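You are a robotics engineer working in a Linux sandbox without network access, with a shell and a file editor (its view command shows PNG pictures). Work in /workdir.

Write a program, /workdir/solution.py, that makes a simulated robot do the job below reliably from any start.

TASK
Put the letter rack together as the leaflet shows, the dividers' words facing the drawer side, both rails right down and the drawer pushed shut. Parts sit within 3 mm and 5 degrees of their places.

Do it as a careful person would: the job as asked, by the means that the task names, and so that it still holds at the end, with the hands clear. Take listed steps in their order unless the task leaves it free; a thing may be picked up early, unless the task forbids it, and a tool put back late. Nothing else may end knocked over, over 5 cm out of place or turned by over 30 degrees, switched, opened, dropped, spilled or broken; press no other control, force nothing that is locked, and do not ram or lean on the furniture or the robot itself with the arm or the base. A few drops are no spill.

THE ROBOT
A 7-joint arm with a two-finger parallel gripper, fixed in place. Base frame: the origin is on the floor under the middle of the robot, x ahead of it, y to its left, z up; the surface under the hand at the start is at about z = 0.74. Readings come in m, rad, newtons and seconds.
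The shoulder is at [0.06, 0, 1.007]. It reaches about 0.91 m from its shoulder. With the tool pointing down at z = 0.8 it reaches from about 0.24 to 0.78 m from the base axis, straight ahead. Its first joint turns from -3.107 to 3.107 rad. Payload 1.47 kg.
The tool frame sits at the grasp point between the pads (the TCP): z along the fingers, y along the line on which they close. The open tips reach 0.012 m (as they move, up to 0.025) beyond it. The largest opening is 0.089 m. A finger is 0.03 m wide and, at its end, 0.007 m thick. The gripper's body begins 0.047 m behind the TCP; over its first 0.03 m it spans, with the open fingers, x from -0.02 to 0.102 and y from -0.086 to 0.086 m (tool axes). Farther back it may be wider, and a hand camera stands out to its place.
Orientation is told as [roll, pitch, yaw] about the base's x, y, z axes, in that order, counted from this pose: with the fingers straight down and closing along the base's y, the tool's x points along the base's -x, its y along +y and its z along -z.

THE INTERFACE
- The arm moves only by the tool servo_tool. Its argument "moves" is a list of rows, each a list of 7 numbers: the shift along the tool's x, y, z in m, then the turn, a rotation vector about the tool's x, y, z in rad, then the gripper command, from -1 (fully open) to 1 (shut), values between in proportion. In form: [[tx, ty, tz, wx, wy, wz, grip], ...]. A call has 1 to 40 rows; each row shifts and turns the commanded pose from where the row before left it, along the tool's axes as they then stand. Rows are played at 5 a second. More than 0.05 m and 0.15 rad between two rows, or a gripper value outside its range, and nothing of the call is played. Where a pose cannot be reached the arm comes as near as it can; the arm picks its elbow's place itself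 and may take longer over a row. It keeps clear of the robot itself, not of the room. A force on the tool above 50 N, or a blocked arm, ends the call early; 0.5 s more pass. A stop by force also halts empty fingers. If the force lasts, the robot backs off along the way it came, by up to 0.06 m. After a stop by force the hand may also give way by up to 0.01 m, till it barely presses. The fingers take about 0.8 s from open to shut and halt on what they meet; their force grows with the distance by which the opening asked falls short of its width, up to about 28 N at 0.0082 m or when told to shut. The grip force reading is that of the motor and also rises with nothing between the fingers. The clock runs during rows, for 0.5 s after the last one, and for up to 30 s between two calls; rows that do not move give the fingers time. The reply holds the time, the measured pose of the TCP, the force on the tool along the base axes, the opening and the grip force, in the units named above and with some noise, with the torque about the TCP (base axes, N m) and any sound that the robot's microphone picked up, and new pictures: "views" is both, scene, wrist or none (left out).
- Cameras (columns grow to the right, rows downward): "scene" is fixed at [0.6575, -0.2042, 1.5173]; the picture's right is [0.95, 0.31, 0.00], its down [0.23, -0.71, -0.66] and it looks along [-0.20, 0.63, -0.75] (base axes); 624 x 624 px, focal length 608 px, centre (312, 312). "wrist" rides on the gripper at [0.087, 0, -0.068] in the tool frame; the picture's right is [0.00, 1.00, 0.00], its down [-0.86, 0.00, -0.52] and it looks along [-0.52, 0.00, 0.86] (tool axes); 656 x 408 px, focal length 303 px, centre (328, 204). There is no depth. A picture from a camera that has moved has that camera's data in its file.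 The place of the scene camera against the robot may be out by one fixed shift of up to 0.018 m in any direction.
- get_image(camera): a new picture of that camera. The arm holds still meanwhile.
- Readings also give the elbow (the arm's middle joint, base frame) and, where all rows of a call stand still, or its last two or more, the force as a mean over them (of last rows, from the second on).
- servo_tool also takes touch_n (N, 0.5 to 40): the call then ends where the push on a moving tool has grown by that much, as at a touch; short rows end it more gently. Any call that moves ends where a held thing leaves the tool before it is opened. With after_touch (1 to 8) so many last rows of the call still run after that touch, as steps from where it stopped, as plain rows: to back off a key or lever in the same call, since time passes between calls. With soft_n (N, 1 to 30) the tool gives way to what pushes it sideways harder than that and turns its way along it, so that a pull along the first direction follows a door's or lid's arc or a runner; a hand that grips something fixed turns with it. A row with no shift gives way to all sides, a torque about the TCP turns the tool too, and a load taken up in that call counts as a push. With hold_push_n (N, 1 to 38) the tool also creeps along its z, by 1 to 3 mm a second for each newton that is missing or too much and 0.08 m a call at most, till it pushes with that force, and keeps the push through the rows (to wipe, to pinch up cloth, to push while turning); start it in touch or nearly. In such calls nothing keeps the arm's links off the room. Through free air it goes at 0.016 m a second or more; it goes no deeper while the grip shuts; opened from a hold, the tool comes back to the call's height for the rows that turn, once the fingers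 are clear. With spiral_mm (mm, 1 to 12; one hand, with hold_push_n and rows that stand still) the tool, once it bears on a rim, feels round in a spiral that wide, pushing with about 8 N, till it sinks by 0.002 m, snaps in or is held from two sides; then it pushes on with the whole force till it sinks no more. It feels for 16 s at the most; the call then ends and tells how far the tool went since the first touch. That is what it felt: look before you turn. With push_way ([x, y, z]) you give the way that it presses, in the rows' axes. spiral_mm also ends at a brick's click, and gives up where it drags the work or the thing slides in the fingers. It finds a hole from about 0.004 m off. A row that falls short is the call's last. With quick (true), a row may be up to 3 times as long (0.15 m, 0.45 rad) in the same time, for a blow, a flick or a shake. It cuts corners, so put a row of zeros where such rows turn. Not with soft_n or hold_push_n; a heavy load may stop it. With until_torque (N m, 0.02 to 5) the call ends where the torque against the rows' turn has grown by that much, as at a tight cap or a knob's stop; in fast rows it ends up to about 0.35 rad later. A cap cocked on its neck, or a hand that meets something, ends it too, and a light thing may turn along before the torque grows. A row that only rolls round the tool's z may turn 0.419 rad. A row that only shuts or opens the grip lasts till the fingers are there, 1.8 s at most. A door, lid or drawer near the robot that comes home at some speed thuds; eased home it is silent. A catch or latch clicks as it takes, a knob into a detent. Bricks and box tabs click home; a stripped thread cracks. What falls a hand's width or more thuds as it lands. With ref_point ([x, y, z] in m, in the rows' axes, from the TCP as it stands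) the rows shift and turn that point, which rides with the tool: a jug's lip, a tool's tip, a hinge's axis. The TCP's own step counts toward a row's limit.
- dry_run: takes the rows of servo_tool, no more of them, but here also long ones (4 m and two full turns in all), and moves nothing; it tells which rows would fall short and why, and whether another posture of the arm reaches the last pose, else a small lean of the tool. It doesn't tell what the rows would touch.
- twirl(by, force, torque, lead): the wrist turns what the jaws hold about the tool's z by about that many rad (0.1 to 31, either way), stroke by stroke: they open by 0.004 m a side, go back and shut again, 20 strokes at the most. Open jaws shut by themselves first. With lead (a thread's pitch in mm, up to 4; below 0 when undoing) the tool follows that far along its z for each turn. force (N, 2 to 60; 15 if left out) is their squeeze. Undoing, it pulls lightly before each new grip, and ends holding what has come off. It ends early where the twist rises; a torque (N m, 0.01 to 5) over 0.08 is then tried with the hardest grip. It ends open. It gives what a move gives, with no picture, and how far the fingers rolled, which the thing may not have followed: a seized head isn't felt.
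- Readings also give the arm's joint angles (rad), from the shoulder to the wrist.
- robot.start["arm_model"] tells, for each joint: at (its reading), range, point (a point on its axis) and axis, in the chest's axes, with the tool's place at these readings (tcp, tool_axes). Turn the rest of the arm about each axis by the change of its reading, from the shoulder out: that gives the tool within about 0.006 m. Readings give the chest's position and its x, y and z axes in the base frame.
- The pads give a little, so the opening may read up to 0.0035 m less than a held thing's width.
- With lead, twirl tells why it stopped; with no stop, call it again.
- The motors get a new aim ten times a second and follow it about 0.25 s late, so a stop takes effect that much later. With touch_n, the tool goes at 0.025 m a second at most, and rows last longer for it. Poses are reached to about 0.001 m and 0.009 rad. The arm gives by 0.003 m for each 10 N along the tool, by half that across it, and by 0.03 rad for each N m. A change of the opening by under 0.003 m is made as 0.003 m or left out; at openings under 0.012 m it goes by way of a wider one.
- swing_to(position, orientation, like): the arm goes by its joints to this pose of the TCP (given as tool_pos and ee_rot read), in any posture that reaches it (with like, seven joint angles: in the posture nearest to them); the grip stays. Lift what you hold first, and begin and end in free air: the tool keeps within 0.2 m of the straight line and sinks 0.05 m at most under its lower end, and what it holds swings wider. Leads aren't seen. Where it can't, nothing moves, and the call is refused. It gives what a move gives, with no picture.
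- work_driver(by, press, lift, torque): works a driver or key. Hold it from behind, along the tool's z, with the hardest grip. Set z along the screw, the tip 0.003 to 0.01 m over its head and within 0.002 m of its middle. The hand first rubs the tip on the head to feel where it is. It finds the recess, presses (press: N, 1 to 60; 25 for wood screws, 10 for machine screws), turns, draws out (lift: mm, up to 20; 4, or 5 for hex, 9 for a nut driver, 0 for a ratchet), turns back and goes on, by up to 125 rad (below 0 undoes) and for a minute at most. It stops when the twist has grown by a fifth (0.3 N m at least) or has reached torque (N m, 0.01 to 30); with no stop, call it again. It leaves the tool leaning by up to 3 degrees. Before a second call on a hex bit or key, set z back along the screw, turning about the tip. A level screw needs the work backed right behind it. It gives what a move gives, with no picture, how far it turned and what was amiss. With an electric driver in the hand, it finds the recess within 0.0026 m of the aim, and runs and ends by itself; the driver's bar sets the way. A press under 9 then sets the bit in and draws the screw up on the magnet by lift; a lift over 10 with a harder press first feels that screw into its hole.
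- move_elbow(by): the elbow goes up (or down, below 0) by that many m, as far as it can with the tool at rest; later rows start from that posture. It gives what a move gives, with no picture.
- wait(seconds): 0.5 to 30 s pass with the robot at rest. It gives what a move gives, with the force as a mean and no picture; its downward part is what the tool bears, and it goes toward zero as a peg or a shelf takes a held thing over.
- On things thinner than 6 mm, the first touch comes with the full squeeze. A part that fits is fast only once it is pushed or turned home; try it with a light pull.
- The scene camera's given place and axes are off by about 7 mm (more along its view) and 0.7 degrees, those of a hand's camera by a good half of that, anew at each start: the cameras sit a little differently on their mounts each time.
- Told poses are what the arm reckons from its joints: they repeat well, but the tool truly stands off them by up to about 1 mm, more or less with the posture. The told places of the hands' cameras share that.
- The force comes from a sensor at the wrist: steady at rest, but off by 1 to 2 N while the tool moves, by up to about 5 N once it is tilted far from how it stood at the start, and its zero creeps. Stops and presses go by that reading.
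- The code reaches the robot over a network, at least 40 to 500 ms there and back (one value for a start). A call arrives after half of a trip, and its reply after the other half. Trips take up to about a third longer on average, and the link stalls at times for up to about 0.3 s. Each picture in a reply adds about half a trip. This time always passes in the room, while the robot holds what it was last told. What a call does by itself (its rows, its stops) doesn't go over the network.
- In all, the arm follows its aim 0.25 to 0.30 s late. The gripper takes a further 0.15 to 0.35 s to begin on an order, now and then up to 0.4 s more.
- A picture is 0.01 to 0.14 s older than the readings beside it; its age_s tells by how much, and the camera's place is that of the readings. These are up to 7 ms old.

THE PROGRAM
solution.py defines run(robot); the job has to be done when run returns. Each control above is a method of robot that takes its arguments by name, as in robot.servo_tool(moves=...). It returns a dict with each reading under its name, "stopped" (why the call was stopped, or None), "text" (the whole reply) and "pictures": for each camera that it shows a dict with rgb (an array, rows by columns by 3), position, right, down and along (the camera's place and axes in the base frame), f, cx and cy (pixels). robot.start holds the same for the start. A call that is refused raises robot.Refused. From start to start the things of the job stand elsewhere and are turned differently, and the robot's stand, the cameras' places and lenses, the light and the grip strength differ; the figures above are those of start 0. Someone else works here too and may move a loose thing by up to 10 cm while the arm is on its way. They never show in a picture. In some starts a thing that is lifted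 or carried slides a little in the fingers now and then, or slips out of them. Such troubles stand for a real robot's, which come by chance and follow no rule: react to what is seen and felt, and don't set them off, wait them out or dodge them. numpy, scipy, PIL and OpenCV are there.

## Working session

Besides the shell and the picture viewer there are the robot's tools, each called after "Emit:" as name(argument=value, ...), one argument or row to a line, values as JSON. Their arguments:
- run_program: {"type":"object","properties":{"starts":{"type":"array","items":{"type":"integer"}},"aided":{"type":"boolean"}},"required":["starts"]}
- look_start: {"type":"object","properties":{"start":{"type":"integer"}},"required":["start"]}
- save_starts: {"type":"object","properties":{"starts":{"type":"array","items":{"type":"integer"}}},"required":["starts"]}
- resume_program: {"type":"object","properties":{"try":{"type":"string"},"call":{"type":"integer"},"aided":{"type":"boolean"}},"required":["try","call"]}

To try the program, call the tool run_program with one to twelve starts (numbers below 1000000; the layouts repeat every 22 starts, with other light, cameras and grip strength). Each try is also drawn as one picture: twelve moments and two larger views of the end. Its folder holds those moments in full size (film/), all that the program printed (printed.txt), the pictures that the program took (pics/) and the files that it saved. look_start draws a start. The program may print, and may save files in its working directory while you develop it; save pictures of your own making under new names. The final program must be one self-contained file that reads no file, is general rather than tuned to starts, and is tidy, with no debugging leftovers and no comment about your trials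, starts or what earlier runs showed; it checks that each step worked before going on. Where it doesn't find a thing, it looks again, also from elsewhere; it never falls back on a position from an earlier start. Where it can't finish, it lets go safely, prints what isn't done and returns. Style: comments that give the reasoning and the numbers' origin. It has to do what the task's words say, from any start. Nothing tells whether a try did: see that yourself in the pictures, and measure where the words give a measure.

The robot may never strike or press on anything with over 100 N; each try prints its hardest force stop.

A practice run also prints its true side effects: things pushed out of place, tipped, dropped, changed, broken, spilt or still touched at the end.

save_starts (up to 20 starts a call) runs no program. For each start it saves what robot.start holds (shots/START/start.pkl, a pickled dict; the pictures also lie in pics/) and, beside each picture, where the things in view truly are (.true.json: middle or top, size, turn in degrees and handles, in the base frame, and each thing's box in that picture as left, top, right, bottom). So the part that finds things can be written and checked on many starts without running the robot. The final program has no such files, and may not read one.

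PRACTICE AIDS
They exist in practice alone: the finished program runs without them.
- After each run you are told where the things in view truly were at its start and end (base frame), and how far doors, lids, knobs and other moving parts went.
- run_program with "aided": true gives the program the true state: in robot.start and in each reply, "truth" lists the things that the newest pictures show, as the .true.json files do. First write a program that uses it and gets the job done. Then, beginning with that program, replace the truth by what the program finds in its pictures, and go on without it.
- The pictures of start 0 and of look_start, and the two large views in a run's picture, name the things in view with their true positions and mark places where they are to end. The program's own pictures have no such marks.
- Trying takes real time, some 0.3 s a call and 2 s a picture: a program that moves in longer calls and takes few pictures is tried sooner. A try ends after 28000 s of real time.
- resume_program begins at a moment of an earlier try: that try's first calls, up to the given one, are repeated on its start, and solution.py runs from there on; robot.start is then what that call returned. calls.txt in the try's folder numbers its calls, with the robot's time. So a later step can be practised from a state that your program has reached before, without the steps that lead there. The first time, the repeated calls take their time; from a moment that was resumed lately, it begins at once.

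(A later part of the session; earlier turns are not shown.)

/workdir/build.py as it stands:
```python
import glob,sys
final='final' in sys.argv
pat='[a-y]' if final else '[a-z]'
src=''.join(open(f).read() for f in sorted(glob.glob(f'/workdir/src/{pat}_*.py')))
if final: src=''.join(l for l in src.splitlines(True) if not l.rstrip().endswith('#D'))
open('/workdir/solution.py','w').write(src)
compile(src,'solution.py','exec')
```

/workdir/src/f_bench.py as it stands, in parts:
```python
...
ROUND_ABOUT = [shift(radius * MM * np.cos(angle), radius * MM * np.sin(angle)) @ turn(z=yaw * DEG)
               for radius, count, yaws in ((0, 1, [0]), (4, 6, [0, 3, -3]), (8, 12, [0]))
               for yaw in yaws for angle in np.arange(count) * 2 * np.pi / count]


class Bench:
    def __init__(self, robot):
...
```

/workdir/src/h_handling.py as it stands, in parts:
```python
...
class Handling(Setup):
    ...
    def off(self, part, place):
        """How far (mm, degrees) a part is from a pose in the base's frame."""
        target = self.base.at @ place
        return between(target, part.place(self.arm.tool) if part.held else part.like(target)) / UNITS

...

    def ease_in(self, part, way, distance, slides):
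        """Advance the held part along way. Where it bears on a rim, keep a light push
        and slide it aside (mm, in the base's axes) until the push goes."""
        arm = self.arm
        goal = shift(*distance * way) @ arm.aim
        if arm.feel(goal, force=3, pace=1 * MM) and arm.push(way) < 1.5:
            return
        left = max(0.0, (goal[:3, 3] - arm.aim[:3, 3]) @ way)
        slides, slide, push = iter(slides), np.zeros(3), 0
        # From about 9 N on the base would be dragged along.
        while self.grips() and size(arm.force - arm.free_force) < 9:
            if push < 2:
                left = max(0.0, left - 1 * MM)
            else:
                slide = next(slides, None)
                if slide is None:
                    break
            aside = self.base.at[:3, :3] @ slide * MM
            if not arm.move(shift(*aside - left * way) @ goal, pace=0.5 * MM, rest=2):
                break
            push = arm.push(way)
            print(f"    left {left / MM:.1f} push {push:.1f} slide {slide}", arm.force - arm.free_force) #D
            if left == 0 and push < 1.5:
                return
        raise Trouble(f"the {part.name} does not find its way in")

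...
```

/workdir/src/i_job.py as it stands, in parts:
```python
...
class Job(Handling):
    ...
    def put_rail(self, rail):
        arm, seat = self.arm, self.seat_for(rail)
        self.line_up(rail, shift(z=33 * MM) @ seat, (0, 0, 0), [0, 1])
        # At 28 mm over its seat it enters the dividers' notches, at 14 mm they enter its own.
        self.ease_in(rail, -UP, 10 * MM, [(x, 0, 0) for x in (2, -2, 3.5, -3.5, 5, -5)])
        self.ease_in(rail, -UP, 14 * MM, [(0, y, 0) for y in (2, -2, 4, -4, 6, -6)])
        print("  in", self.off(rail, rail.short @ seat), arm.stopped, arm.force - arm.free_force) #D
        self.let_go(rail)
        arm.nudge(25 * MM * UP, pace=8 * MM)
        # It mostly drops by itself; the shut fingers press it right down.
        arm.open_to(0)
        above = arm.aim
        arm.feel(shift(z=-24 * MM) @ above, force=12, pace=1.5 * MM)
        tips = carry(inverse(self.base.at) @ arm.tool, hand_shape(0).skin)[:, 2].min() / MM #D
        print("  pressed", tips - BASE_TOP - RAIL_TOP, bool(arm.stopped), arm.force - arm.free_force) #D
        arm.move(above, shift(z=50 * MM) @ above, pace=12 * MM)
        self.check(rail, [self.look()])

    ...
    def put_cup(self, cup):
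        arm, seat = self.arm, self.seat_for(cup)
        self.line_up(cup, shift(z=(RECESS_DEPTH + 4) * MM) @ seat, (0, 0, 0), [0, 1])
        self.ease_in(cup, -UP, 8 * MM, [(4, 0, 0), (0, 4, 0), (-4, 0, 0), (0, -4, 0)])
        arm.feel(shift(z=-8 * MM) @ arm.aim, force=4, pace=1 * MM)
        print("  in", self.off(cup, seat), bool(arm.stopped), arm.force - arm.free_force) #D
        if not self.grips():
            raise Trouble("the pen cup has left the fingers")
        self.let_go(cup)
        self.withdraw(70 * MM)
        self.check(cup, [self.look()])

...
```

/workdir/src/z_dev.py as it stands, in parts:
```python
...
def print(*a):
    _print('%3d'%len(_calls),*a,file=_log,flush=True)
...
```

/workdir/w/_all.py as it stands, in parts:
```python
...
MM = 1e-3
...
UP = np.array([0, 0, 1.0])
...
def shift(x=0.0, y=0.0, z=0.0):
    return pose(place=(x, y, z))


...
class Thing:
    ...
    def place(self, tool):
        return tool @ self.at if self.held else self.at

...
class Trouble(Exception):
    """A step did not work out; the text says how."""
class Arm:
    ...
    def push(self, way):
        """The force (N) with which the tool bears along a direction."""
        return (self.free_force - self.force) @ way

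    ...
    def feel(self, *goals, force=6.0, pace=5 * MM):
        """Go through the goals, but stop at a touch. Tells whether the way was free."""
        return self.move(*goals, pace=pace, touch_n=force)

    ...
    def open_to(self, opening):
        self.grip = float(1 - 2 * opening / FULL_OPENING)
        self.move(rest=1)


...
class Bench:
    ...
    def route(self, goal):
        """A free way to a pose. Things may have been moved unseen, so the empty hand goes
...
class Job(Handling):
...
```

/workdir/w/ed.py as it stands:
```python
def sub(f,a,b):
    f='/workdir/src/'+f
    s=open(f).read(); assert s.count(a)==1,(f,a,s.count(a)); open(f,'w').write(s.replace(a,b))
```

View /workdir/w/o.png

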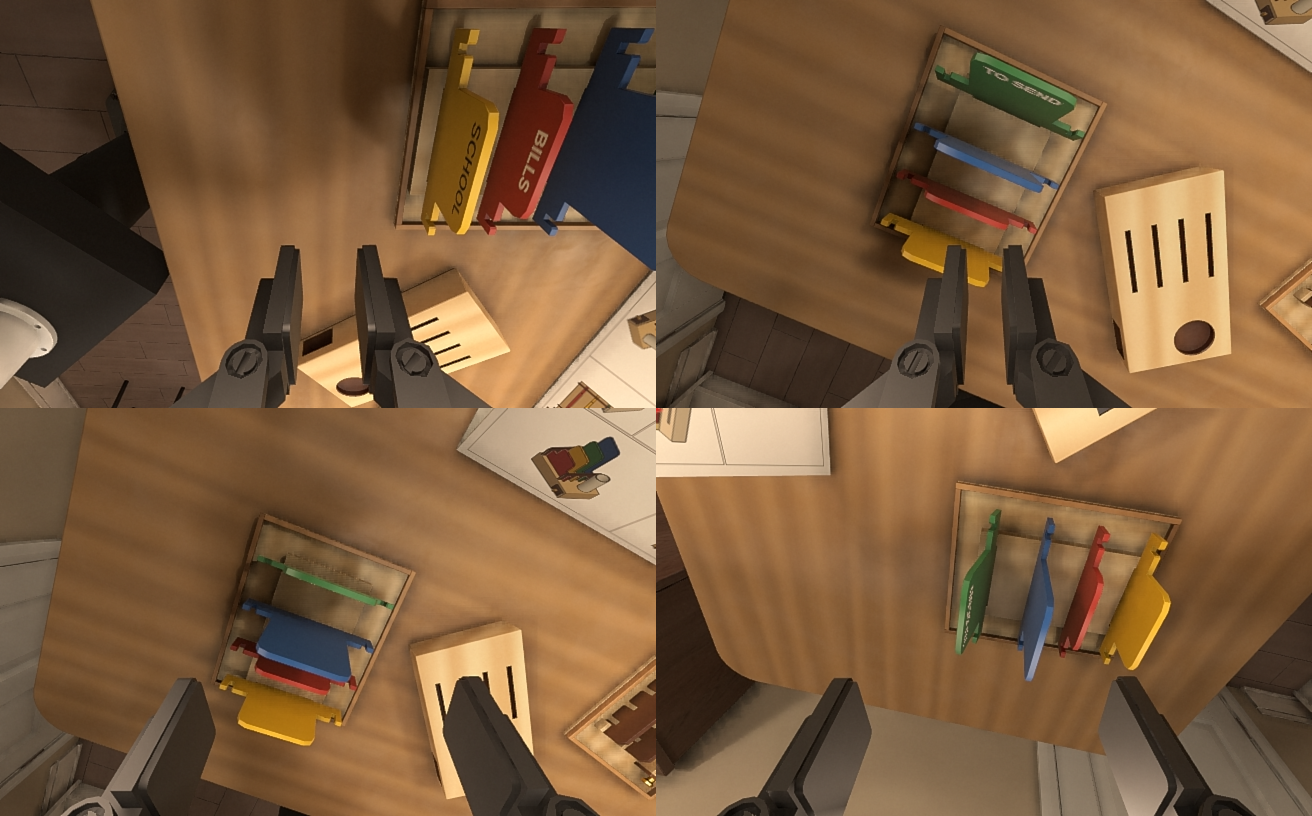

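```bash
cd /workdir/w && python - <<'E'
from ed import sub
sub('f_bench.py','''               for yaw in yaws for angle in np.arange(count) * 2 * np.pi / count]
''','''               for yaw in yaws for angle in np.arange(count) * 2 * np.pi / count]
# A board's long edges fit wherever it is along its length, so there it may be farther off.
ROUND_ABOUT += [shift(sign * x * MM) for x in (12, 16, 20, 24) for sign in (1, -1)]
''')
sub('h_handling.py','''    def ease_in(self, part, way, distance, slides):
        """Advance the held part along way. Where it bears on a rim, keep a light push
        and slide it aside (mm, in the base's axes) until the push goes."""''','''    def ease_in(self, part, way, distance, slides, force=3):
        """Advance the held part along way. Where it bears on a rim with that force, keep
        a light push and slide it aside (mm, in the base's axes) until the push goes."""''')
sub('h_handling.py','''        if arm.feel(goal, force=3, pace=1 * MM) and arm.push(way) < 1.5:''','''        if arm.feel(goal, force=force, pace=1 * MM) and arm.push(way) < force - 1.5:''')
sub('i_job.py','''        # At 28 mm over its seat it enters the dividers' notches, at 14 mm they enter its own.
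''','''        # At 28 mm over its seat it enters the dividers' notches, at 14 mm they enter its
        # own. Those are chamfered, so a firmer push centres it.
''')
sub('i_job.py','''for y in (2, -2, 4, -4, 6, -6)])''','''for y in (2, -2, 4, -4, 6, -6)], force=7)''')
sub('i_job.py','''        self.ease_in(cup, -UP, 8 * MM, [(4, 0, 0), (0, 4, 0), (-4, 0, 0), (0, -4, 0)])
        arm.feel(shift(z=-8 * MM) @ arm.aim, force=4, pace=1 * MM)''','''        self.ease_in(cup, -UP, 5.5 * MM, [(4, 0, 0), (0, 4, 0), (-4, 0, 0), (0, -4, 0)])
        arm.feel(shift(z=-10 * MM) @ arm.aim, force=4, pace=1 * MM)''')
E
cd .. && python build.py && for s in 25 26 27 28 29 30 31 32 33 34 35 36 37; do f=$(ls -d runs/02[01]_start$s|tail -1); echo $s $(grep -h 'left the tool' $f/dev.txt | wc -l); done | tr '\n' ';'; grep -l 'left the tool' runs/01*/dev.txt; grep -h -A1 'left the tool' runs/01[5-9]*/dev.txt | cut -c1-140 | head -20; grep 'STEP' runs/021_start29/dev.txt | cut -c1-60
```

```text
25 0;26 0;27 0;28 0;29 0;30 0;31 0;32 2;33 0;34 0;35 0;36 0;37 0;runs/011_start26/dev.txt
runs/012_start34/dev.txt
runs/018_start22/dev.txt
runs/018_start25/dev.txt
runs/018_start32/dev.txt
 46 TROUBLE the hand was stopped on its way (stopped in row 1: the held thing left the tool; the commanded pose is now the measured one)
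 47   LOSE blue divider held [526.935 396.728  37.011]
--
219 TROUBLE the hand was stopped on its way (stopped in row 13: the held thing left the tool; the commanded pose is now the measured one)
220   LOSE second rail held [594.409 175.064  91.519]
--
225 TROUBLE the hand was stopped on its way (stopped in row 28: the held thing left the tool; the commanded pose is now the measured one)
226   LOSE drawer held [489.877 477.996  41.909]
--
241 TROUBLE the hand was stopped on its way (stopped in row 6: the held thing left the tool; the commanded pose is now the measured one)
242   LOSE drawer held [459.63  442.557  32.587]
  0 STEP find_all t 0.0
 13 STEP place_tray t 36.1
 13 STEP bring_base t 36.1
 24 STEP bring_base t 82.2
 37 STEP fetch blue divider t 120.0
 45 STEP put_divider blue divider t 141.0
 58 STEP shift_tray [-0.014 -0.023  0.   ] t 182.3
 74 STEP fetch green divider t 217.3
 83 STEP put_divider green divider t 236.9
 97 STEP fetch yellow divider t 280.5
106 STEP put_divider yellow divider t 301.9
119 STEP fetch red divider t 343.8
128 STEP put_divider red divider t 367.4
145 STEP fetch first rail t 408.4
153 STEP put_rail first rail t 436.8
173 STEP fetch second rail t 486.8
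183 STEP put_rail second rail t 511.6
205 STEP fetch drawer t 577.4
215 STEP put_drawer drawer t 607.1
233 STEP shut_drawer drawer t 682.7
241 STEP fetch pen cup t 710.5
250 STEP put_cup pen cup t 737.0
264 STEP check_all t 784.6
```

```bash
cd /workdir && cat > w/drill_drop.py <<'E'
_seed=int(os.getcwd().split('start')[-1].split('_')[0])
_rng=np.random.default_rng(_seed)
_names=['blue divider','green divider','yellow divider','red divider','first rail','second rail','drawer','pen cup']
_todo={_names[k]:_rng.uniform(0.05,1) for k in _rng.choice(8,3,replace=False)}
print('DRILL',_todo)
_travel=Job.travel
def _tr(self,goal):
    p=self.load
    if p and p.name in _todo and not self.askew and (self.arm.robot.start['t']==0 or 0):
        path=self.route(goal); k=max(1,int(_todo.pop(p.name)*len(path)))
        self.arm.feel(*path[:k],force=8,pace=35*MM)
        self.arm.open_to(self.width+5*MM); self.arm.open_to(0)
        print('DROP',p.name,k,len(path),(p.place(self.arm.tool)[:3,3]-[0,0,self.table])/MM)
        raise Trouble('the held thing left the tool')
    _travel(self,goal)
Job.travel=_tr
E
cp w/drill_drop.py w/drill.py; sed -i "s/'Mishap/'DROP\\\\|set up\\\\|Mishap/" w/sum.sh; cat w/sum.sh
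```

```text
#!/bin/bash
# sum.sh RUN : troubles and ends of all starts of a run
for d in /workdir/runs/$1_start*; do echo "== ${d##*/} $(grep -c 'STEP bring' $d/dev.txt) pulls; $(tail -1 $d/dev.txt)"; grep 'DROP\|set up\|Mishap\|LOSE\|Not done\|found\|Error\|set down\|in the mouth' $d/dev.txt | sed 's/the commanded pose.*//; s/the force on the tool changed.*/touch/' | cut -c1-150; done
```

Emit:
run_program(
  starts=[22,23,26,27,28,30,31,38],
)

```text
start 22: the program ran to its end; ended at 900 s after 309 calls; force stops 0; side effects: none; picture: runs/024_start22/film.png
truly, at the start (base frame, m): letter rack base middle [0.561, 0.433, 0.761], turned -20.0 degrees; red divider middle [0.319, 0.574, 0.784], turned -48.0 degrees; yellow divider middle [0.278, 0.537, 0.794], turned -48.0 degrees; green divider middle [0.401, 0.647, 0.804], turned -48.0 degrees; blue divider middle [0.36, 0.61, 0.814], turned -48.0 degrees; notched rail middle [0.665, 0.264, 0.766], turned 42.0 degrees; notched rail middle [0.698, 0.227, 0.766], turned 42.0 degrees; pen cup middle [0.811, 0.227, 0.783], turned -48.0 degrees; stamp drawer middle [0.719, 0.145, 0.759], turned -48.0 degrees; divider tray middle [0.349, 0.6, 0.749], turned -48.0 degrees
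truly, at the end (base frame, m): letter rack base middle [0.457, 0.322, 0.761], turned -90.0 degrees; red divider middle [0.302, 0.539, 0.784], turned -49.0 degrees; yellow divider middle [0.261, 0.501, 0.794], turned -48.0 degrees; green divider middle [0.09, 0.513, 0.743], turned 50.0 degrees; blue divider middle [0.502, 0.357, 0.837], turned -90.0 degrees; notched rail middle [0.665, 0.264, 0.766], turned 42.0 degrees; notched rail middle [0.698, 0.227, 0.766], turned 42.0 degrees; pen cup middle [0.811, 0.227, 0.783], turned -48.0 degrees; stamp drawer middle [0.719, 0.145, 0.759], turned -48.0 degrees

start 23: the program ran to its end; ended at 1171 s after 378 calls; force stops 0; side effects: none; picture: runs/024_start23/film.png
truly, at the start (base frame, m): letter rack base middle [0.683, 0.002, 0.761], turned -141.0 degrees; red divider middle [0.618, 0.302, 0.784], turned -106.0 degrees; yellow divider middle [0.565, 0.317, 0.794], turned -106.0 degrees; green divider middle [0.724, 0.272, 0.804], turned -106.0 degrees; blue divider middle [0.671, 0.287, 0.814], turned -106.0 degrees; notched rail middle [0.676, -0.21, 0.766], turned 1.0 degrees; notched rail middle [0.677, -0.26, 0.766], turned 1.0 degrees; pen cup middle [0.763, -0.334, 0.783], turned -89.0 degrees; stamp drawer middle [0.639, -0.336, 0.759], turned -89.0 degrees; divider tray middle [0.656, 0.291, 0.749], turned -106.0 degrees
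truly, at the end (base frame, m): letter rack base middle [0.615, 0.015, 0.761], turned -141.0 degrees; red divider middle [0.614, 0.072, 0.807], turned -141.0 degrees; yellow divider middle [0.632, 0.049, 0.817], turned -141.0 degrees; green divider middle [0.651, 0.025, 0.827], turned -141.0 degrees; blue divider middle [0.67, 0.002, 0.837], turned -141.0 degrees; notched rail middle [0.684, 0.079, 0.824], turned 129.0 degrees; notched rail middle [0.677, -0.26, 0.766], turned 1.0 degrees; pen cup middle [0.763, -0.334, 0.783], turned -89.0 degrees; stamp drawer middle [0.639, -0.336, 0.759], turned -89.0 degrees

start 26: the program ran to its end; ended at 1038 s after 347 calls; force stops 0; side effects: none; picture: runs/024_start26/film.png
truly, at the start (base frame, m): letter rack base middle [0.486, 0.375, 0.761], turned -48.0 degrees; red divider middle [0.31, 0.559, 0.784], turned -46.0 degrees; yellow divider middle [0.27, 0.522, 0.794], turned -46.0 degrees; green divider middle [0.39, 0.635, 0.804], turned -46.0 degrees; blue divider middle [0.35, 0.597, 0.814], turned -46.0 degrees; notched rail middle [0.673, 0.254, 0.766], turned 37.0 degrees; notched rail middle [0.702, 0.214, 0.766], turned 37.0 degrees; pen cup middle [0.815, 0.204, 0.783], turned -53.0 degrees; stamp drawer middle [0.716, 0.13, 0.759], turned -53.0 degrees; divider tray middle [0.339, 0.587, 0.749], turned -46.0 degrees
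truly, at the end (base frame, m): letter rack base middle [0.486, 0.375, 0.761], turned -48.0 degrees; red divider middle [0.43, 0.37, 0.807], turned -48.0 degrees; yellow divider middle [0.452, 0.39, 0.817], turned -48.0 degrees; green divider middle [0.475, 0.41, 0.827], turned -48.0 degrees; blue divider middle [0.5, 0.434, 0.837], turned -48.0 degrees; notched rail middle [0.414, 0.461, 0.813], turned 43.0 degrees; notched rail middle [0.702, 0.214, 0.766], turned 37.0 degrees; pen cup middle [0.815, 0.204, 0.783], turned -53.0 degrees; stamp drawer middle [0.716, 0.13, 0.759], turned -53.0 degrees

start 27: the program ran to its end; ended at 468 s after 154 calls; force stops 0; side effects: none; picture: runs/024_start27/film.png
truly, at the start (base frame, m): letter rack base middle [0.473, 0.474, 0.761], turned -73.0 degrees; red divider middle [0.248, 0.636, 0.784], turned -41.0 degrees; yellow divider middle [0.212, 0.595, 0.794], turned -41.0 degrees; green divider middle [0.321, 0.719, 0.804], turned -41.0 degrees; blue divider middle [0.285, 0.677, 0.814], turned -41.0 degrees; notched rail middle [0.652, 0.337, 0.766], turned 32.0 degrees; notched rail middle [0.679, 0.295, 0.766], turned 32.0 degrees; pen cup middle [0.791, 0.277, 0.783], turned -58.0 degrees; stamp drawer middle [0.686, 0.211, 0.759], turned -58.0 degrees; divider tray middle [0.275, 0.666, 0.749], turned -41.0 degrees
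truly, at the end (base frame, m): letter rack base middle [0.43, 0.406, 0.761], turned -98.0 degrees; red divider middle [0.224, 0.57, 0.784], turned -41.0 degrees; yellow divider middle [0.188, 0.527, 0.794], turned -41.0 degrees; green divider middle [0.296, 0.653, 0.804], turned -41.0 degrees; blue divider middle [0.525, 0.597, 0.743], turned 14.0 degrees; notched rail middle [0.652, 0.337, 0.766], turned 32.0 degrees; notched rail middle [0.679, 0.295, 0.766], turned 32.0 degrees; pen cup middle [0.791, 0.277, 0.783], turned -58.0 degrees; stamp drawer middle [0.686, 0.211, 0.759], turned -58.0 degrees; divider tray middle [0.25, 0.599, 0.749], turned -41.0 degrees

start 28: the program ran to its end; ended at 1535 s after 475 calls; force stops 0; side effects: none; picture: runs/024_start28/film.png
truly, at the start (base frame, m): letter rack base middle [0.479, 0.394, 0.761], turned -123.0 degrees; red divider middle [0.298, 0.574, 0.784], turned -60.0 degrees; yellow divider middle [0.251, 0.547, 0.794], turned -60.0 degrees; green divider middle [0.393, 0.63, 0.804], turned -60.0 degrees; blue divider middle [0.346, 0.602, 0.814], turned -60.0 degrees; notched rail middle [0.677, 0.281, 0.766], turned 31.0 degrees; notched rail middle [0.703, 0.238, 0.766], turned 31.0 degrees; pen cup middle [0.814, 0.217, 0.783], turned -59.0 degrees; stamp drawer middle [0.708, 0.153, 0.759], turned -59.0 degrees; divider tray middle [0.333, 0.595, 0.749], turned -60.0 degrees
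truly, at the end (base frame, m): letter rack base middle [0.483, 0.361, 0.761], turned -116.0 degrees; red divider middle [0.458, 0.412, 0.807], turned -116.0 degrees; yellow divider middle [0.485, 0.399, 0.817], turned -116.0 degrees; green divider middle [0.512, 0.386, 0.827], turned -116.0 degrees; blue divider middle [0.539, 0.373, 0.837], turned -116.0 degrees; notched rail middle [0.528, 0.455, 0.802], turned 154.0 degrees; notched rail middle [0.468, 0.329, 0.802], turned 154.0 degrees; pen cup middle [0.464, 0.276, 0.812], turned -31.0 degrees; stamp drawer middle [0.415, 0.299, 0.761], turned -116.0 degrees; fittings tray middle [0.726, 0.228, 0.749], turned -59.0 degrees; divider tray middle [0.322, 0.566, 0.749], turned -66.0 degrees

start 30: the program ran to its end; ended at 932 s after 290 calls; force stops 0; side effects: none; picture: runs/024_start30/film.png
truly, at the start (base frame, m): letter rack base middle [0.556, 0.427, 0.761], turned -89.0 degrees; red divider middle [0.312, 0.583, 0.784], turned -51.0 degrees; yellow divider middle [0.269, 0.548, 0.794], turned -51.0 degrees; green divider middle [0.397, 0.652, 0.804], turned -51.0 degrees; blue divider middle [0.354, 0.617, 0.814], turned -51.0 degrees; notched rail middle [0.675, 0.27, 0.766], turned 42.0 degrees; notched rail middle [0.708, 0.233, 0.766], turned 42.0 degrees; pen cup middle [0.821, 0.233, 0.783], turned -48.0 degrees; stamp drawer middle [0.728, 0.151, 0.759], turned -48.0 degrees; fittings tray middle [0.732, 0.228, 0.749], turned -48.0 degrees
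truly, at the end (base frame, m): letter rack base middle [0.5, 0.333, 0.761], turned -112.0 degrees; red divider middle [0.292, 0.546, 0.784], turned -51.0 degrees; yellow divider middle [0.249, 0.51, 0.794], turned -51.0 degrees; green divider middle [0.433, 0.03, 0.743], turned -138.0 degrees; blue divider middle [0.554, 0.348, 0.837], turned -112.0 degrees; notched rail middle [0.675, 0.27, 0.766], turned 42.0 degrees; notched rail middle [0.708, 0.233, 0.766], turned 42.0 degrees; pen cup middle [0.821, 0.233, 0.783], turned -48.0 degrees; stamp drawer middle [0.728, 0.151, 0.759], turned -48.0 degrees

start 31: the program ran to its end; ended at 1438 s after 509 calls; force stops 0; side effects: none; picture: runs/024_start31/film.png
truly, at the start (base frame, m): letter rack base middle [0.684, 0.033, 0.761], turned 180.0 degrees; red divider middle [0.615, 0.255, 0.784], turned -86.0 degrees; yellow divider middle [0.561, 0.251, 0.794], turned -86.0 degrees; green divider middle [0.725, 0.262, 0.804], turned -86.0 degrees; blue divider middle [0.67, 0.259, 0.814], turned -86.0 degrees; notched rail middle [0.658, -0.225, 0.766], turned 6.0 degrees; notched rail middle [0.664, -0.274, 0.766], turned 6.0 degrees; pen cup middle [0.757, -0.339, 0.783], turned -84.0 degrees; stamp drawer middle [0.633, -0.353, 0.759], turned -84.0 degrees; divider tray middle [0.655, 0.258, 0.749], turned -86.0 degrees
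truly, at the end (base frame, m): letter rack base middle [0.618, -0.04, 0.761], turned -158.0 degrees; red divider middle [0.634, 0.015, 0.807], turned -158.0 degrees; yellow divider middle [0.645, -0.013, 0.817], turned -158.0 degrees; green divider middle [0.657, -0.041, 0.827], turned -157.0 degrees; blue divider middle [0.668, -0.069, 0.837], turned -158.0 degrees; notched rail middle [0.716, 0.0, 0.802], turned -68.0 degrees; notched rail middle [0.586, -0.054, 0.802], turned -68.0 degrees; pen cup middle [0.601, -0.214, 0.796], turned -80.0 degrees; stamp drawer middle [0.527, -0.041, 0.761], turned -158.0 degrees; divider tray middle [0.632, 0.25, 0.749], turned -86.0 degrees

start 38: the program ran to its end; ended at 290 s after 104 calls; force stops 0; side effects: none; picture: runs/024_start38/film.png
truly, at the start (base frame, m): letter rack base middle [0.469, 0.467, 0.761], turned -33.0 degrees; red divider middle [0.237, 0.64, 0.784], turned -46.0 degrees; yellow divider middle [0.197, 0.601, 0.794], turned -46.0 degrees; green divider middle [0.315, 0.717, 0.804], turned -46.0 degrees; blue divider middle [0.276, 0.678, 0.814], turned -46.0 degrees; notched rail middle [0.64, 0.326, 0.766], turned 40.0 degrees; notched rail middle [0.672, 0.287, 0.766], turned 40.0 degrees; pen cup middle [0.785, 0.283, 0.783], turned -50.0 degrees; stamp drawer middle [0.69, 0.204, 0.759], turned -50.0 degrees
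truly, at the end (base frame, m): letter rack base middle [0.442, 0.403, 0.761], turned -65.0 degrees; red divider middle [0.213, 0.575, 0.784], turned -45.0 degrees; yellow divider middle [0.174, 0.535, 0.794], turned -45.0 degrees; green divider middle [0.29, 0.653, 0.804], turned -45.0 degrees; blue divider middle [0.274, 0.335, 0.807], turned -120.0 degrees; notched rail middle [0.64, 0.326, 0.766], turned 40.0 degrees; notched rail middle [0.672, 0.287, 0.766], turned 40.0 degrees; pen cup middle [0.785, 0.283, 0.783], turned -50.0 degrees; stamp drawer middle [0.69, 0.204, 0.759], turned -50.0 degrees; divider tray middle [0.241, 0.603, 0.749], turned -45.0 degrees
```

```bash
cd /workdir && for s in 22 30 38 27; do echo "== $s"; grep 'DROP\|set up\|Mishap\|LOSE\|Not done\|found\|Error\|set down\|took' runs/024_start$s/dev.txt | sed 's/the commanded pose.*//; s/the force on the tool changed.*/touch/' | cut -c1-130 | head -34; done
```

```text
== 22
 60   took blue divider: opening 6.0 [ 0.16 -0.34  0.02] [ 0.544 -0.614  0.465  0.193  0.129 -0.302]
 63 Mishap: the blue divider has slid in the fingers
 65   set down at [0.324 0.321 0.739] 0.0 [ 0.889  0.416  0.895 -0.027  0.009  0.838]
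 69   set down [ 0.642  0.016 -0.244 -0.263  0.022 -0.044] [ 0.08 -0.16  0.7 ]
 97   took blue divider: opening 6.0 [ 0.   -0.22 -0.13] [-0.544  0.026  0.12   0.133 -0.102  0.075]
102 Mishap: the blue divider has slid in the fingers
104   set down at [0.274 0.346 0.739] 0.0 [ 1.017  0.408  0.894 -0.01   0.016  0.383]
108   set down [  0.201   0.836 -13.484   0.071   0.165  -0.14 ] [-0.23 -0.12 -0.15]
108 Mishap: the blue divider did not meet the table
110   set down at [0.274 0.346 0.739] 0.0 [ 1.016  0.408  0.894 -0.003  0.019  0.035]
114   set down [ -1.053   0.168 -13.982  -0.158   0.164   0.204] [ 0.19 -0.19 -0.11]
114 Mishap: the blue divider did not meet the table
116   set down at [0.274 0.346 0.739] 0.0 [ 1.016  0.408  0.894 -0.003  0.019  0.035]
120   set down [-0.497  0.605 -9.682 -0.158  0.164  0.204] [-0.14 -0.22  0.74]
137   took blue divider: opening 6.0 [ 0.04 -0.17 -0.45] [-0.552 -0.314  0.574  0.157  0.068  0.032]
159   took yellow divider: opening 6.0 [-0.22  0.46 -0.25] [ 0.667  0.303 -0.268  0.158  0.277 -0.093]
175   took green divider: opening 6.0 [-0.37  0.29 -0.46] [ 0.216 -0.245  0.165 -0.066  0.131 -0.303]
177 Mishap: the hand was stopped on its way (stopped in row 5: the held thing left the tool; 
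178   LOSE green divider held [380.709 607.422 101.332]
185   found green divider [  1.289   3.49  -93.112] 8.220231465428052 9.707172177103331
193   set up: stage 0 width 6 [72.8    0.    47.716] [ 0.98   0.677  0.795  0.312  0.088 -1.85 ]
201   took green divider: opening 6.0 [-0.34 -0.37 -0.79] [ 0.067 -0.064  0.874 -0.131 -0.153 -0.047]
202   set down at [0.049 0.546 0.739] 0.0 [ 1.496  0.594  0.786  0.202  0.197 -0.798]
206   set down [-0.322  0.563  3.078  0.11   0.234 -0.12 ] [-0.12  0.18 -0.15]
216   LOSE green divider  [ 46.8   544.896  -0.002]
224   found green divider [-0.812  4.471  2.648] 2.646268048435707 89.62588775524006
224   set up: stage 1 width 28 [-65.91   25.623  26.   ] [ 1.645  0.484  0.768 -0.539 -0.551 -0.765]
227 Mishap: the hand was stopped on its way (out of reach)
238   set up: stage 1 width 28 [-65.91   25.623  26.   ] [ 1.646  0.483  0.769 -0.535 -0.569 -0.757]
241 Mishap: the hand was stopped on its way (out of reach)
251   set up: stage 1 width 28 [ 65.91  -25.623  26.   ] [ 1.646  0.483  0.769 -0.54  -0.571 -0.757]
254 Mishap: the hand was stopped on its way (out of reach)
264   set up: stage 1 width 28 [ 65.91  -25.623  26.   ] [ 1.647  0.483  0.769 -0.554 -0.569 -0.775]
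267 Mishap: the hand was stopped on its way (out of reach)
== 30
 31   took blue divider: opening 6.0 [ 0.08 -0.11 -0.11] [-0.057 -0.048  0.375  0.088  0.186  0.15 ]
 35 DROP blue divider 16 21 [491.258 424.966  83.433]
 35 Mishap: the held thing left the tool
 36   LOSE blue divider held [491.258 424.966  83.533]
 43   found blue divider [15.768 58.373  7.943] 91.47601376349246 113.71430058514576
 51   set up: stage 1 width 6 [87.366 -0.    11.664] [ 0.858  0.698  0.906  0.049 -0.095  0.489]
 58   took blue divider: opening 6.0 [ 0.36 -0.13 -0.05] [ 0.201  0.671 -0.12   0.119  0.069 -0.204]
 59   set down at [0.275 0.291 0.829] 113.5795408807901 [ 1.019  0.395  0.905  0.075 -0.085  0.726]
 63   set down [ 1.45   1.329 -1.226 -0.311 -0.188 -0.113] [0.09 0.05 0.57]
 73   set up: stage 0 width 6 [86.454 -0.    37.796] [ 1.049  0.412  0.895 -0.629  0.768  0.701]
 81   took blue divider: opening 6.0 [0.76 0.29 0.06] [ 0.03   0.801  0.329 -0.214 -0.014 -0.146]
 82   set down at [0.265 0.348 0.738] 0.0 [ 0.945  0.324  0.776  0.426 -0.879  0.451]
 86   set down [-0.782  0.728  1.63   0.445  0.395 -0.132] [0.21 0.19 0.92]
103   took blue divider: opening 6.0 [0.76 0.13 0.12] [ 1.088  0.662  0.395 -0.141  0.145  0.087]
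125   took yellow divider: opening 6.0 [ 0.78 -0.09  0.15] [ 0.402  0.449 -0.082  0.008 -0.03   0.351]
141   took green divider: opening 6.0 [ 0.76 -0.09  0.2 ] [-0.146 -0.124  0.149 -0.011 -0.045 -0.15 ]
145 DROP green divider 13 16 [510.3   412.951  84.045]
145 Mishap: the held thing left the tool
146   LOSE green divider held [510.3   412.951  84.045]
154   found green divider [-32.847  -5.109 -30.082] 53.96275652489846 115.37566914005775
162   set up: stage 1 width 28 [-65.91  -25.623  26.   ] [ 0.776  0.51   0.807  0.046 -0.846  0.669]
170   took green divider: opening 27.9 [ 0.63 -0.21 -0.07] [-0.394  0.575  0.23   0.111 -0.02   0.172]
171   set down at [0.506 0.083 0.829] 119.26119856255052 [ 0.301  0.422  0.874 -0.889  0.176  0.705]
176   set down [-2.174  0.133 -0.441 -0.263  0.165  0.085] [ 0.04 -0.18  0.73]
186   LOSE green divider  [505.051  82.222  91.774]
193   found green divider [-35.556 -95.898 -87.893] 3.880787823749343 89.96887402127595
193   set up: stage 1 width 28 [65.91  25.623 26.   ] [-0.11   0.345  0.768  0.581 -0.522  0.838]
196 Mishap: the hand was stopped on its way (out of reach)
207   set up: stage 1 width 28 [65.91  25.623 26.   ] [-0.107  0.346  0.771  0.573 -0.519  0.826]
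211 Mishap: the hand was stopped on its way (out of reach)
222   set up: stage 1 width 28 [65.91  25.623 26.   ] [-0.108  0.345  0.77   0.56  -0.529  0.833]
226 Mishap: the hand was stopped on its way (out of reach)
237   set up: stage 1 width 28 [-65.91  -25.623  26.   ] [-0.109  0.345  0.769  0.574 -0.537  0.837]
241 Mishap: the hand was stopped on its way (out of reach)
== 38
 32   took yellow divider: opening 5.9 [ 0.24 -0.05  0.11] [-0.933  0.295  0.665  0.378  0.28  -0.191]
 47   took blue divider: opening 5.9 [ 0.09 -0.06  0.08] [-0.661 -0.005  0.26  -0.119 -0.357  0.183]
 52 Mishap: the blue divider has slid in the fingers
 54   set down at [0.275 0.336 0.74 ] 0.0 [ 1.001  0.398  0.891 -0.006  0.007  0.737]
 58   set down [  0.116   0.066 -13.085   0.014   0.159   0.142] [0.11 0.01 0.21]
 58 Mishap: the blue divider did not meet the table
 60   set down at [0.275 0.336 0.74 ] 0.0 [ 1.001  0.398  0.891 -0.003  0.009  0.388]
 64   set down [  1.343  -0.858 -15.089  -0.217  -0.127   0.201] [0.06 0.   0.56]
 64 Mishap: the blue divider did not meet the table
 66   set down at [0.275 0.336 0.74 ] 0.0 [ 1.002  0.398  0.891 -0.     0.01   0.038]
 70   set down [  0.975  -0.788 -15.188  -0.159  -0.012   0.148] [ 0.09 -0.17  0.18]
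 70 Mishap: the blue divider did not meet the table
 72   set down at [0.275 0.336 0.74 ] 0.0 [ 1.002  0.398  0.891 -0.     0.01   0.038]
 76   set down [  1.125  -1.047 -15.188  -0.159  -0.012   0.148] [-0.09  0.04  0.12]
 76 Mishap: the blue divider did not meet the table
 78   set down at [0.275 0.336 0.74 ] 0.0 [ 1.002  0.398  0.891 -0.     0.01   0.038]
 82   set down [  1.658  -0.971 -15.288  -0.159  -0.012   0.148] [-0.1  -0.08 -0.05]
 82 Mishap: the blue divider did not meet the table
 84   set down at [0.275 0.336 0.74 ] 0.0 [ 1.002  0.398  0.891 -0.     0.01   0.038]
 88   set down [  2.657  -1.378 -14.789  -0.16   -0.127   0.148] [ 0.02 -0.18  0.21]
 88 Mishap: the blue divider did not meet the table
 90   set down at [0.275 0.336 0.74 ] 0.0 [ 1.002  0.398  0.891 -0.     0.01   0.038]
 94   set down [ -0.191  -0.768 -14.988  -0.159  -0.012   0.148] [-0.07 -0.15  0.1 ]
 94 Mishap: the blue divider did not meet the table
 96   set down at [0.275 0.336 0.74 ] 0.0 [ 1.002  0.398  0.891 -0.     0.01   0.038]
100   set down [ -0.401  -1.005 -15.188  -0.159  -0.012   0.148] [-0.2   0.13  0.37]
104 Not done: not seen in place: blue divider, green divider, yellow divider, red divider, first rail, second rail, drawer, pen cu
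== 27
 32   took yellow divider: opening 6.1 [-0.05 -0.04  0.17] [-0.474 -0.631  0.537 -0.125 -0.343 -0.118]
 47   took blue divider: opening 6.1 [-0.12 -0.1   0.  ] [ 0.459  0.061 -0.155  0.028  0.216  0.322]
 51 DROP blue divider 19 24 [447.031 465.619 134.634]
 51 Mishap: the held thing left the tool
 52   LOSE blue divider held [446.931 465.619 134.634]
 71   found blue divider [  94.351   66.072 -132.042] 2.5918860132188026 89.97310888804802
 79   LOSE blue divider  [541.311 532.036   4.164]
 79 Mishap: the hand cannot get at the blue divider
 88   found blue divider [ 0.013 -0.035 -1.294] 2.8695555319590005 89.74696296488919
 96   LOSE blue divider  [541.356 532.332   3.466]
 96 Mishap: the hand cannot get at the blue divider
117 Mishap: the blue divider is not to be seen
126   found blue divider [ 0.106 -0.315 -0.698] 2.7684945812053163 89.83700706117641
134   LOSE blue divider  [541.472 532.491   4.094]
134 Mishap: the hand cannot get at the blue divider
143   found blue divider [-0.349 -0.395 -1.796] 2.2976556642834156 89.71395612312745
151   LOSE blue divider  [541.471 532.245   3.215]
151 Mishap: the hand cannot get at the blue divider
154 Not done: not seen in place: blue divider, green divider, yellow divider, red divider, first rail, second rail, drawer, pen cu
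```

```bash
cd /workdir && ls && wc -l src/*.py
```

```text
build.py
pics
runs
shots
solution.py
src
src_ctx4
start0
w
   110 src/a_geom.py
   243 src/b_shapes.py
   377 src/c_vision.py
   137 src/d_arm.py
    93 src/e_kit.py
   362 src/f_bench.py
   163 src/g_setup.py
   273 src/h_handling.py
   310 src/i_job.py
    63 src/z_dev.py
  2131 total
```

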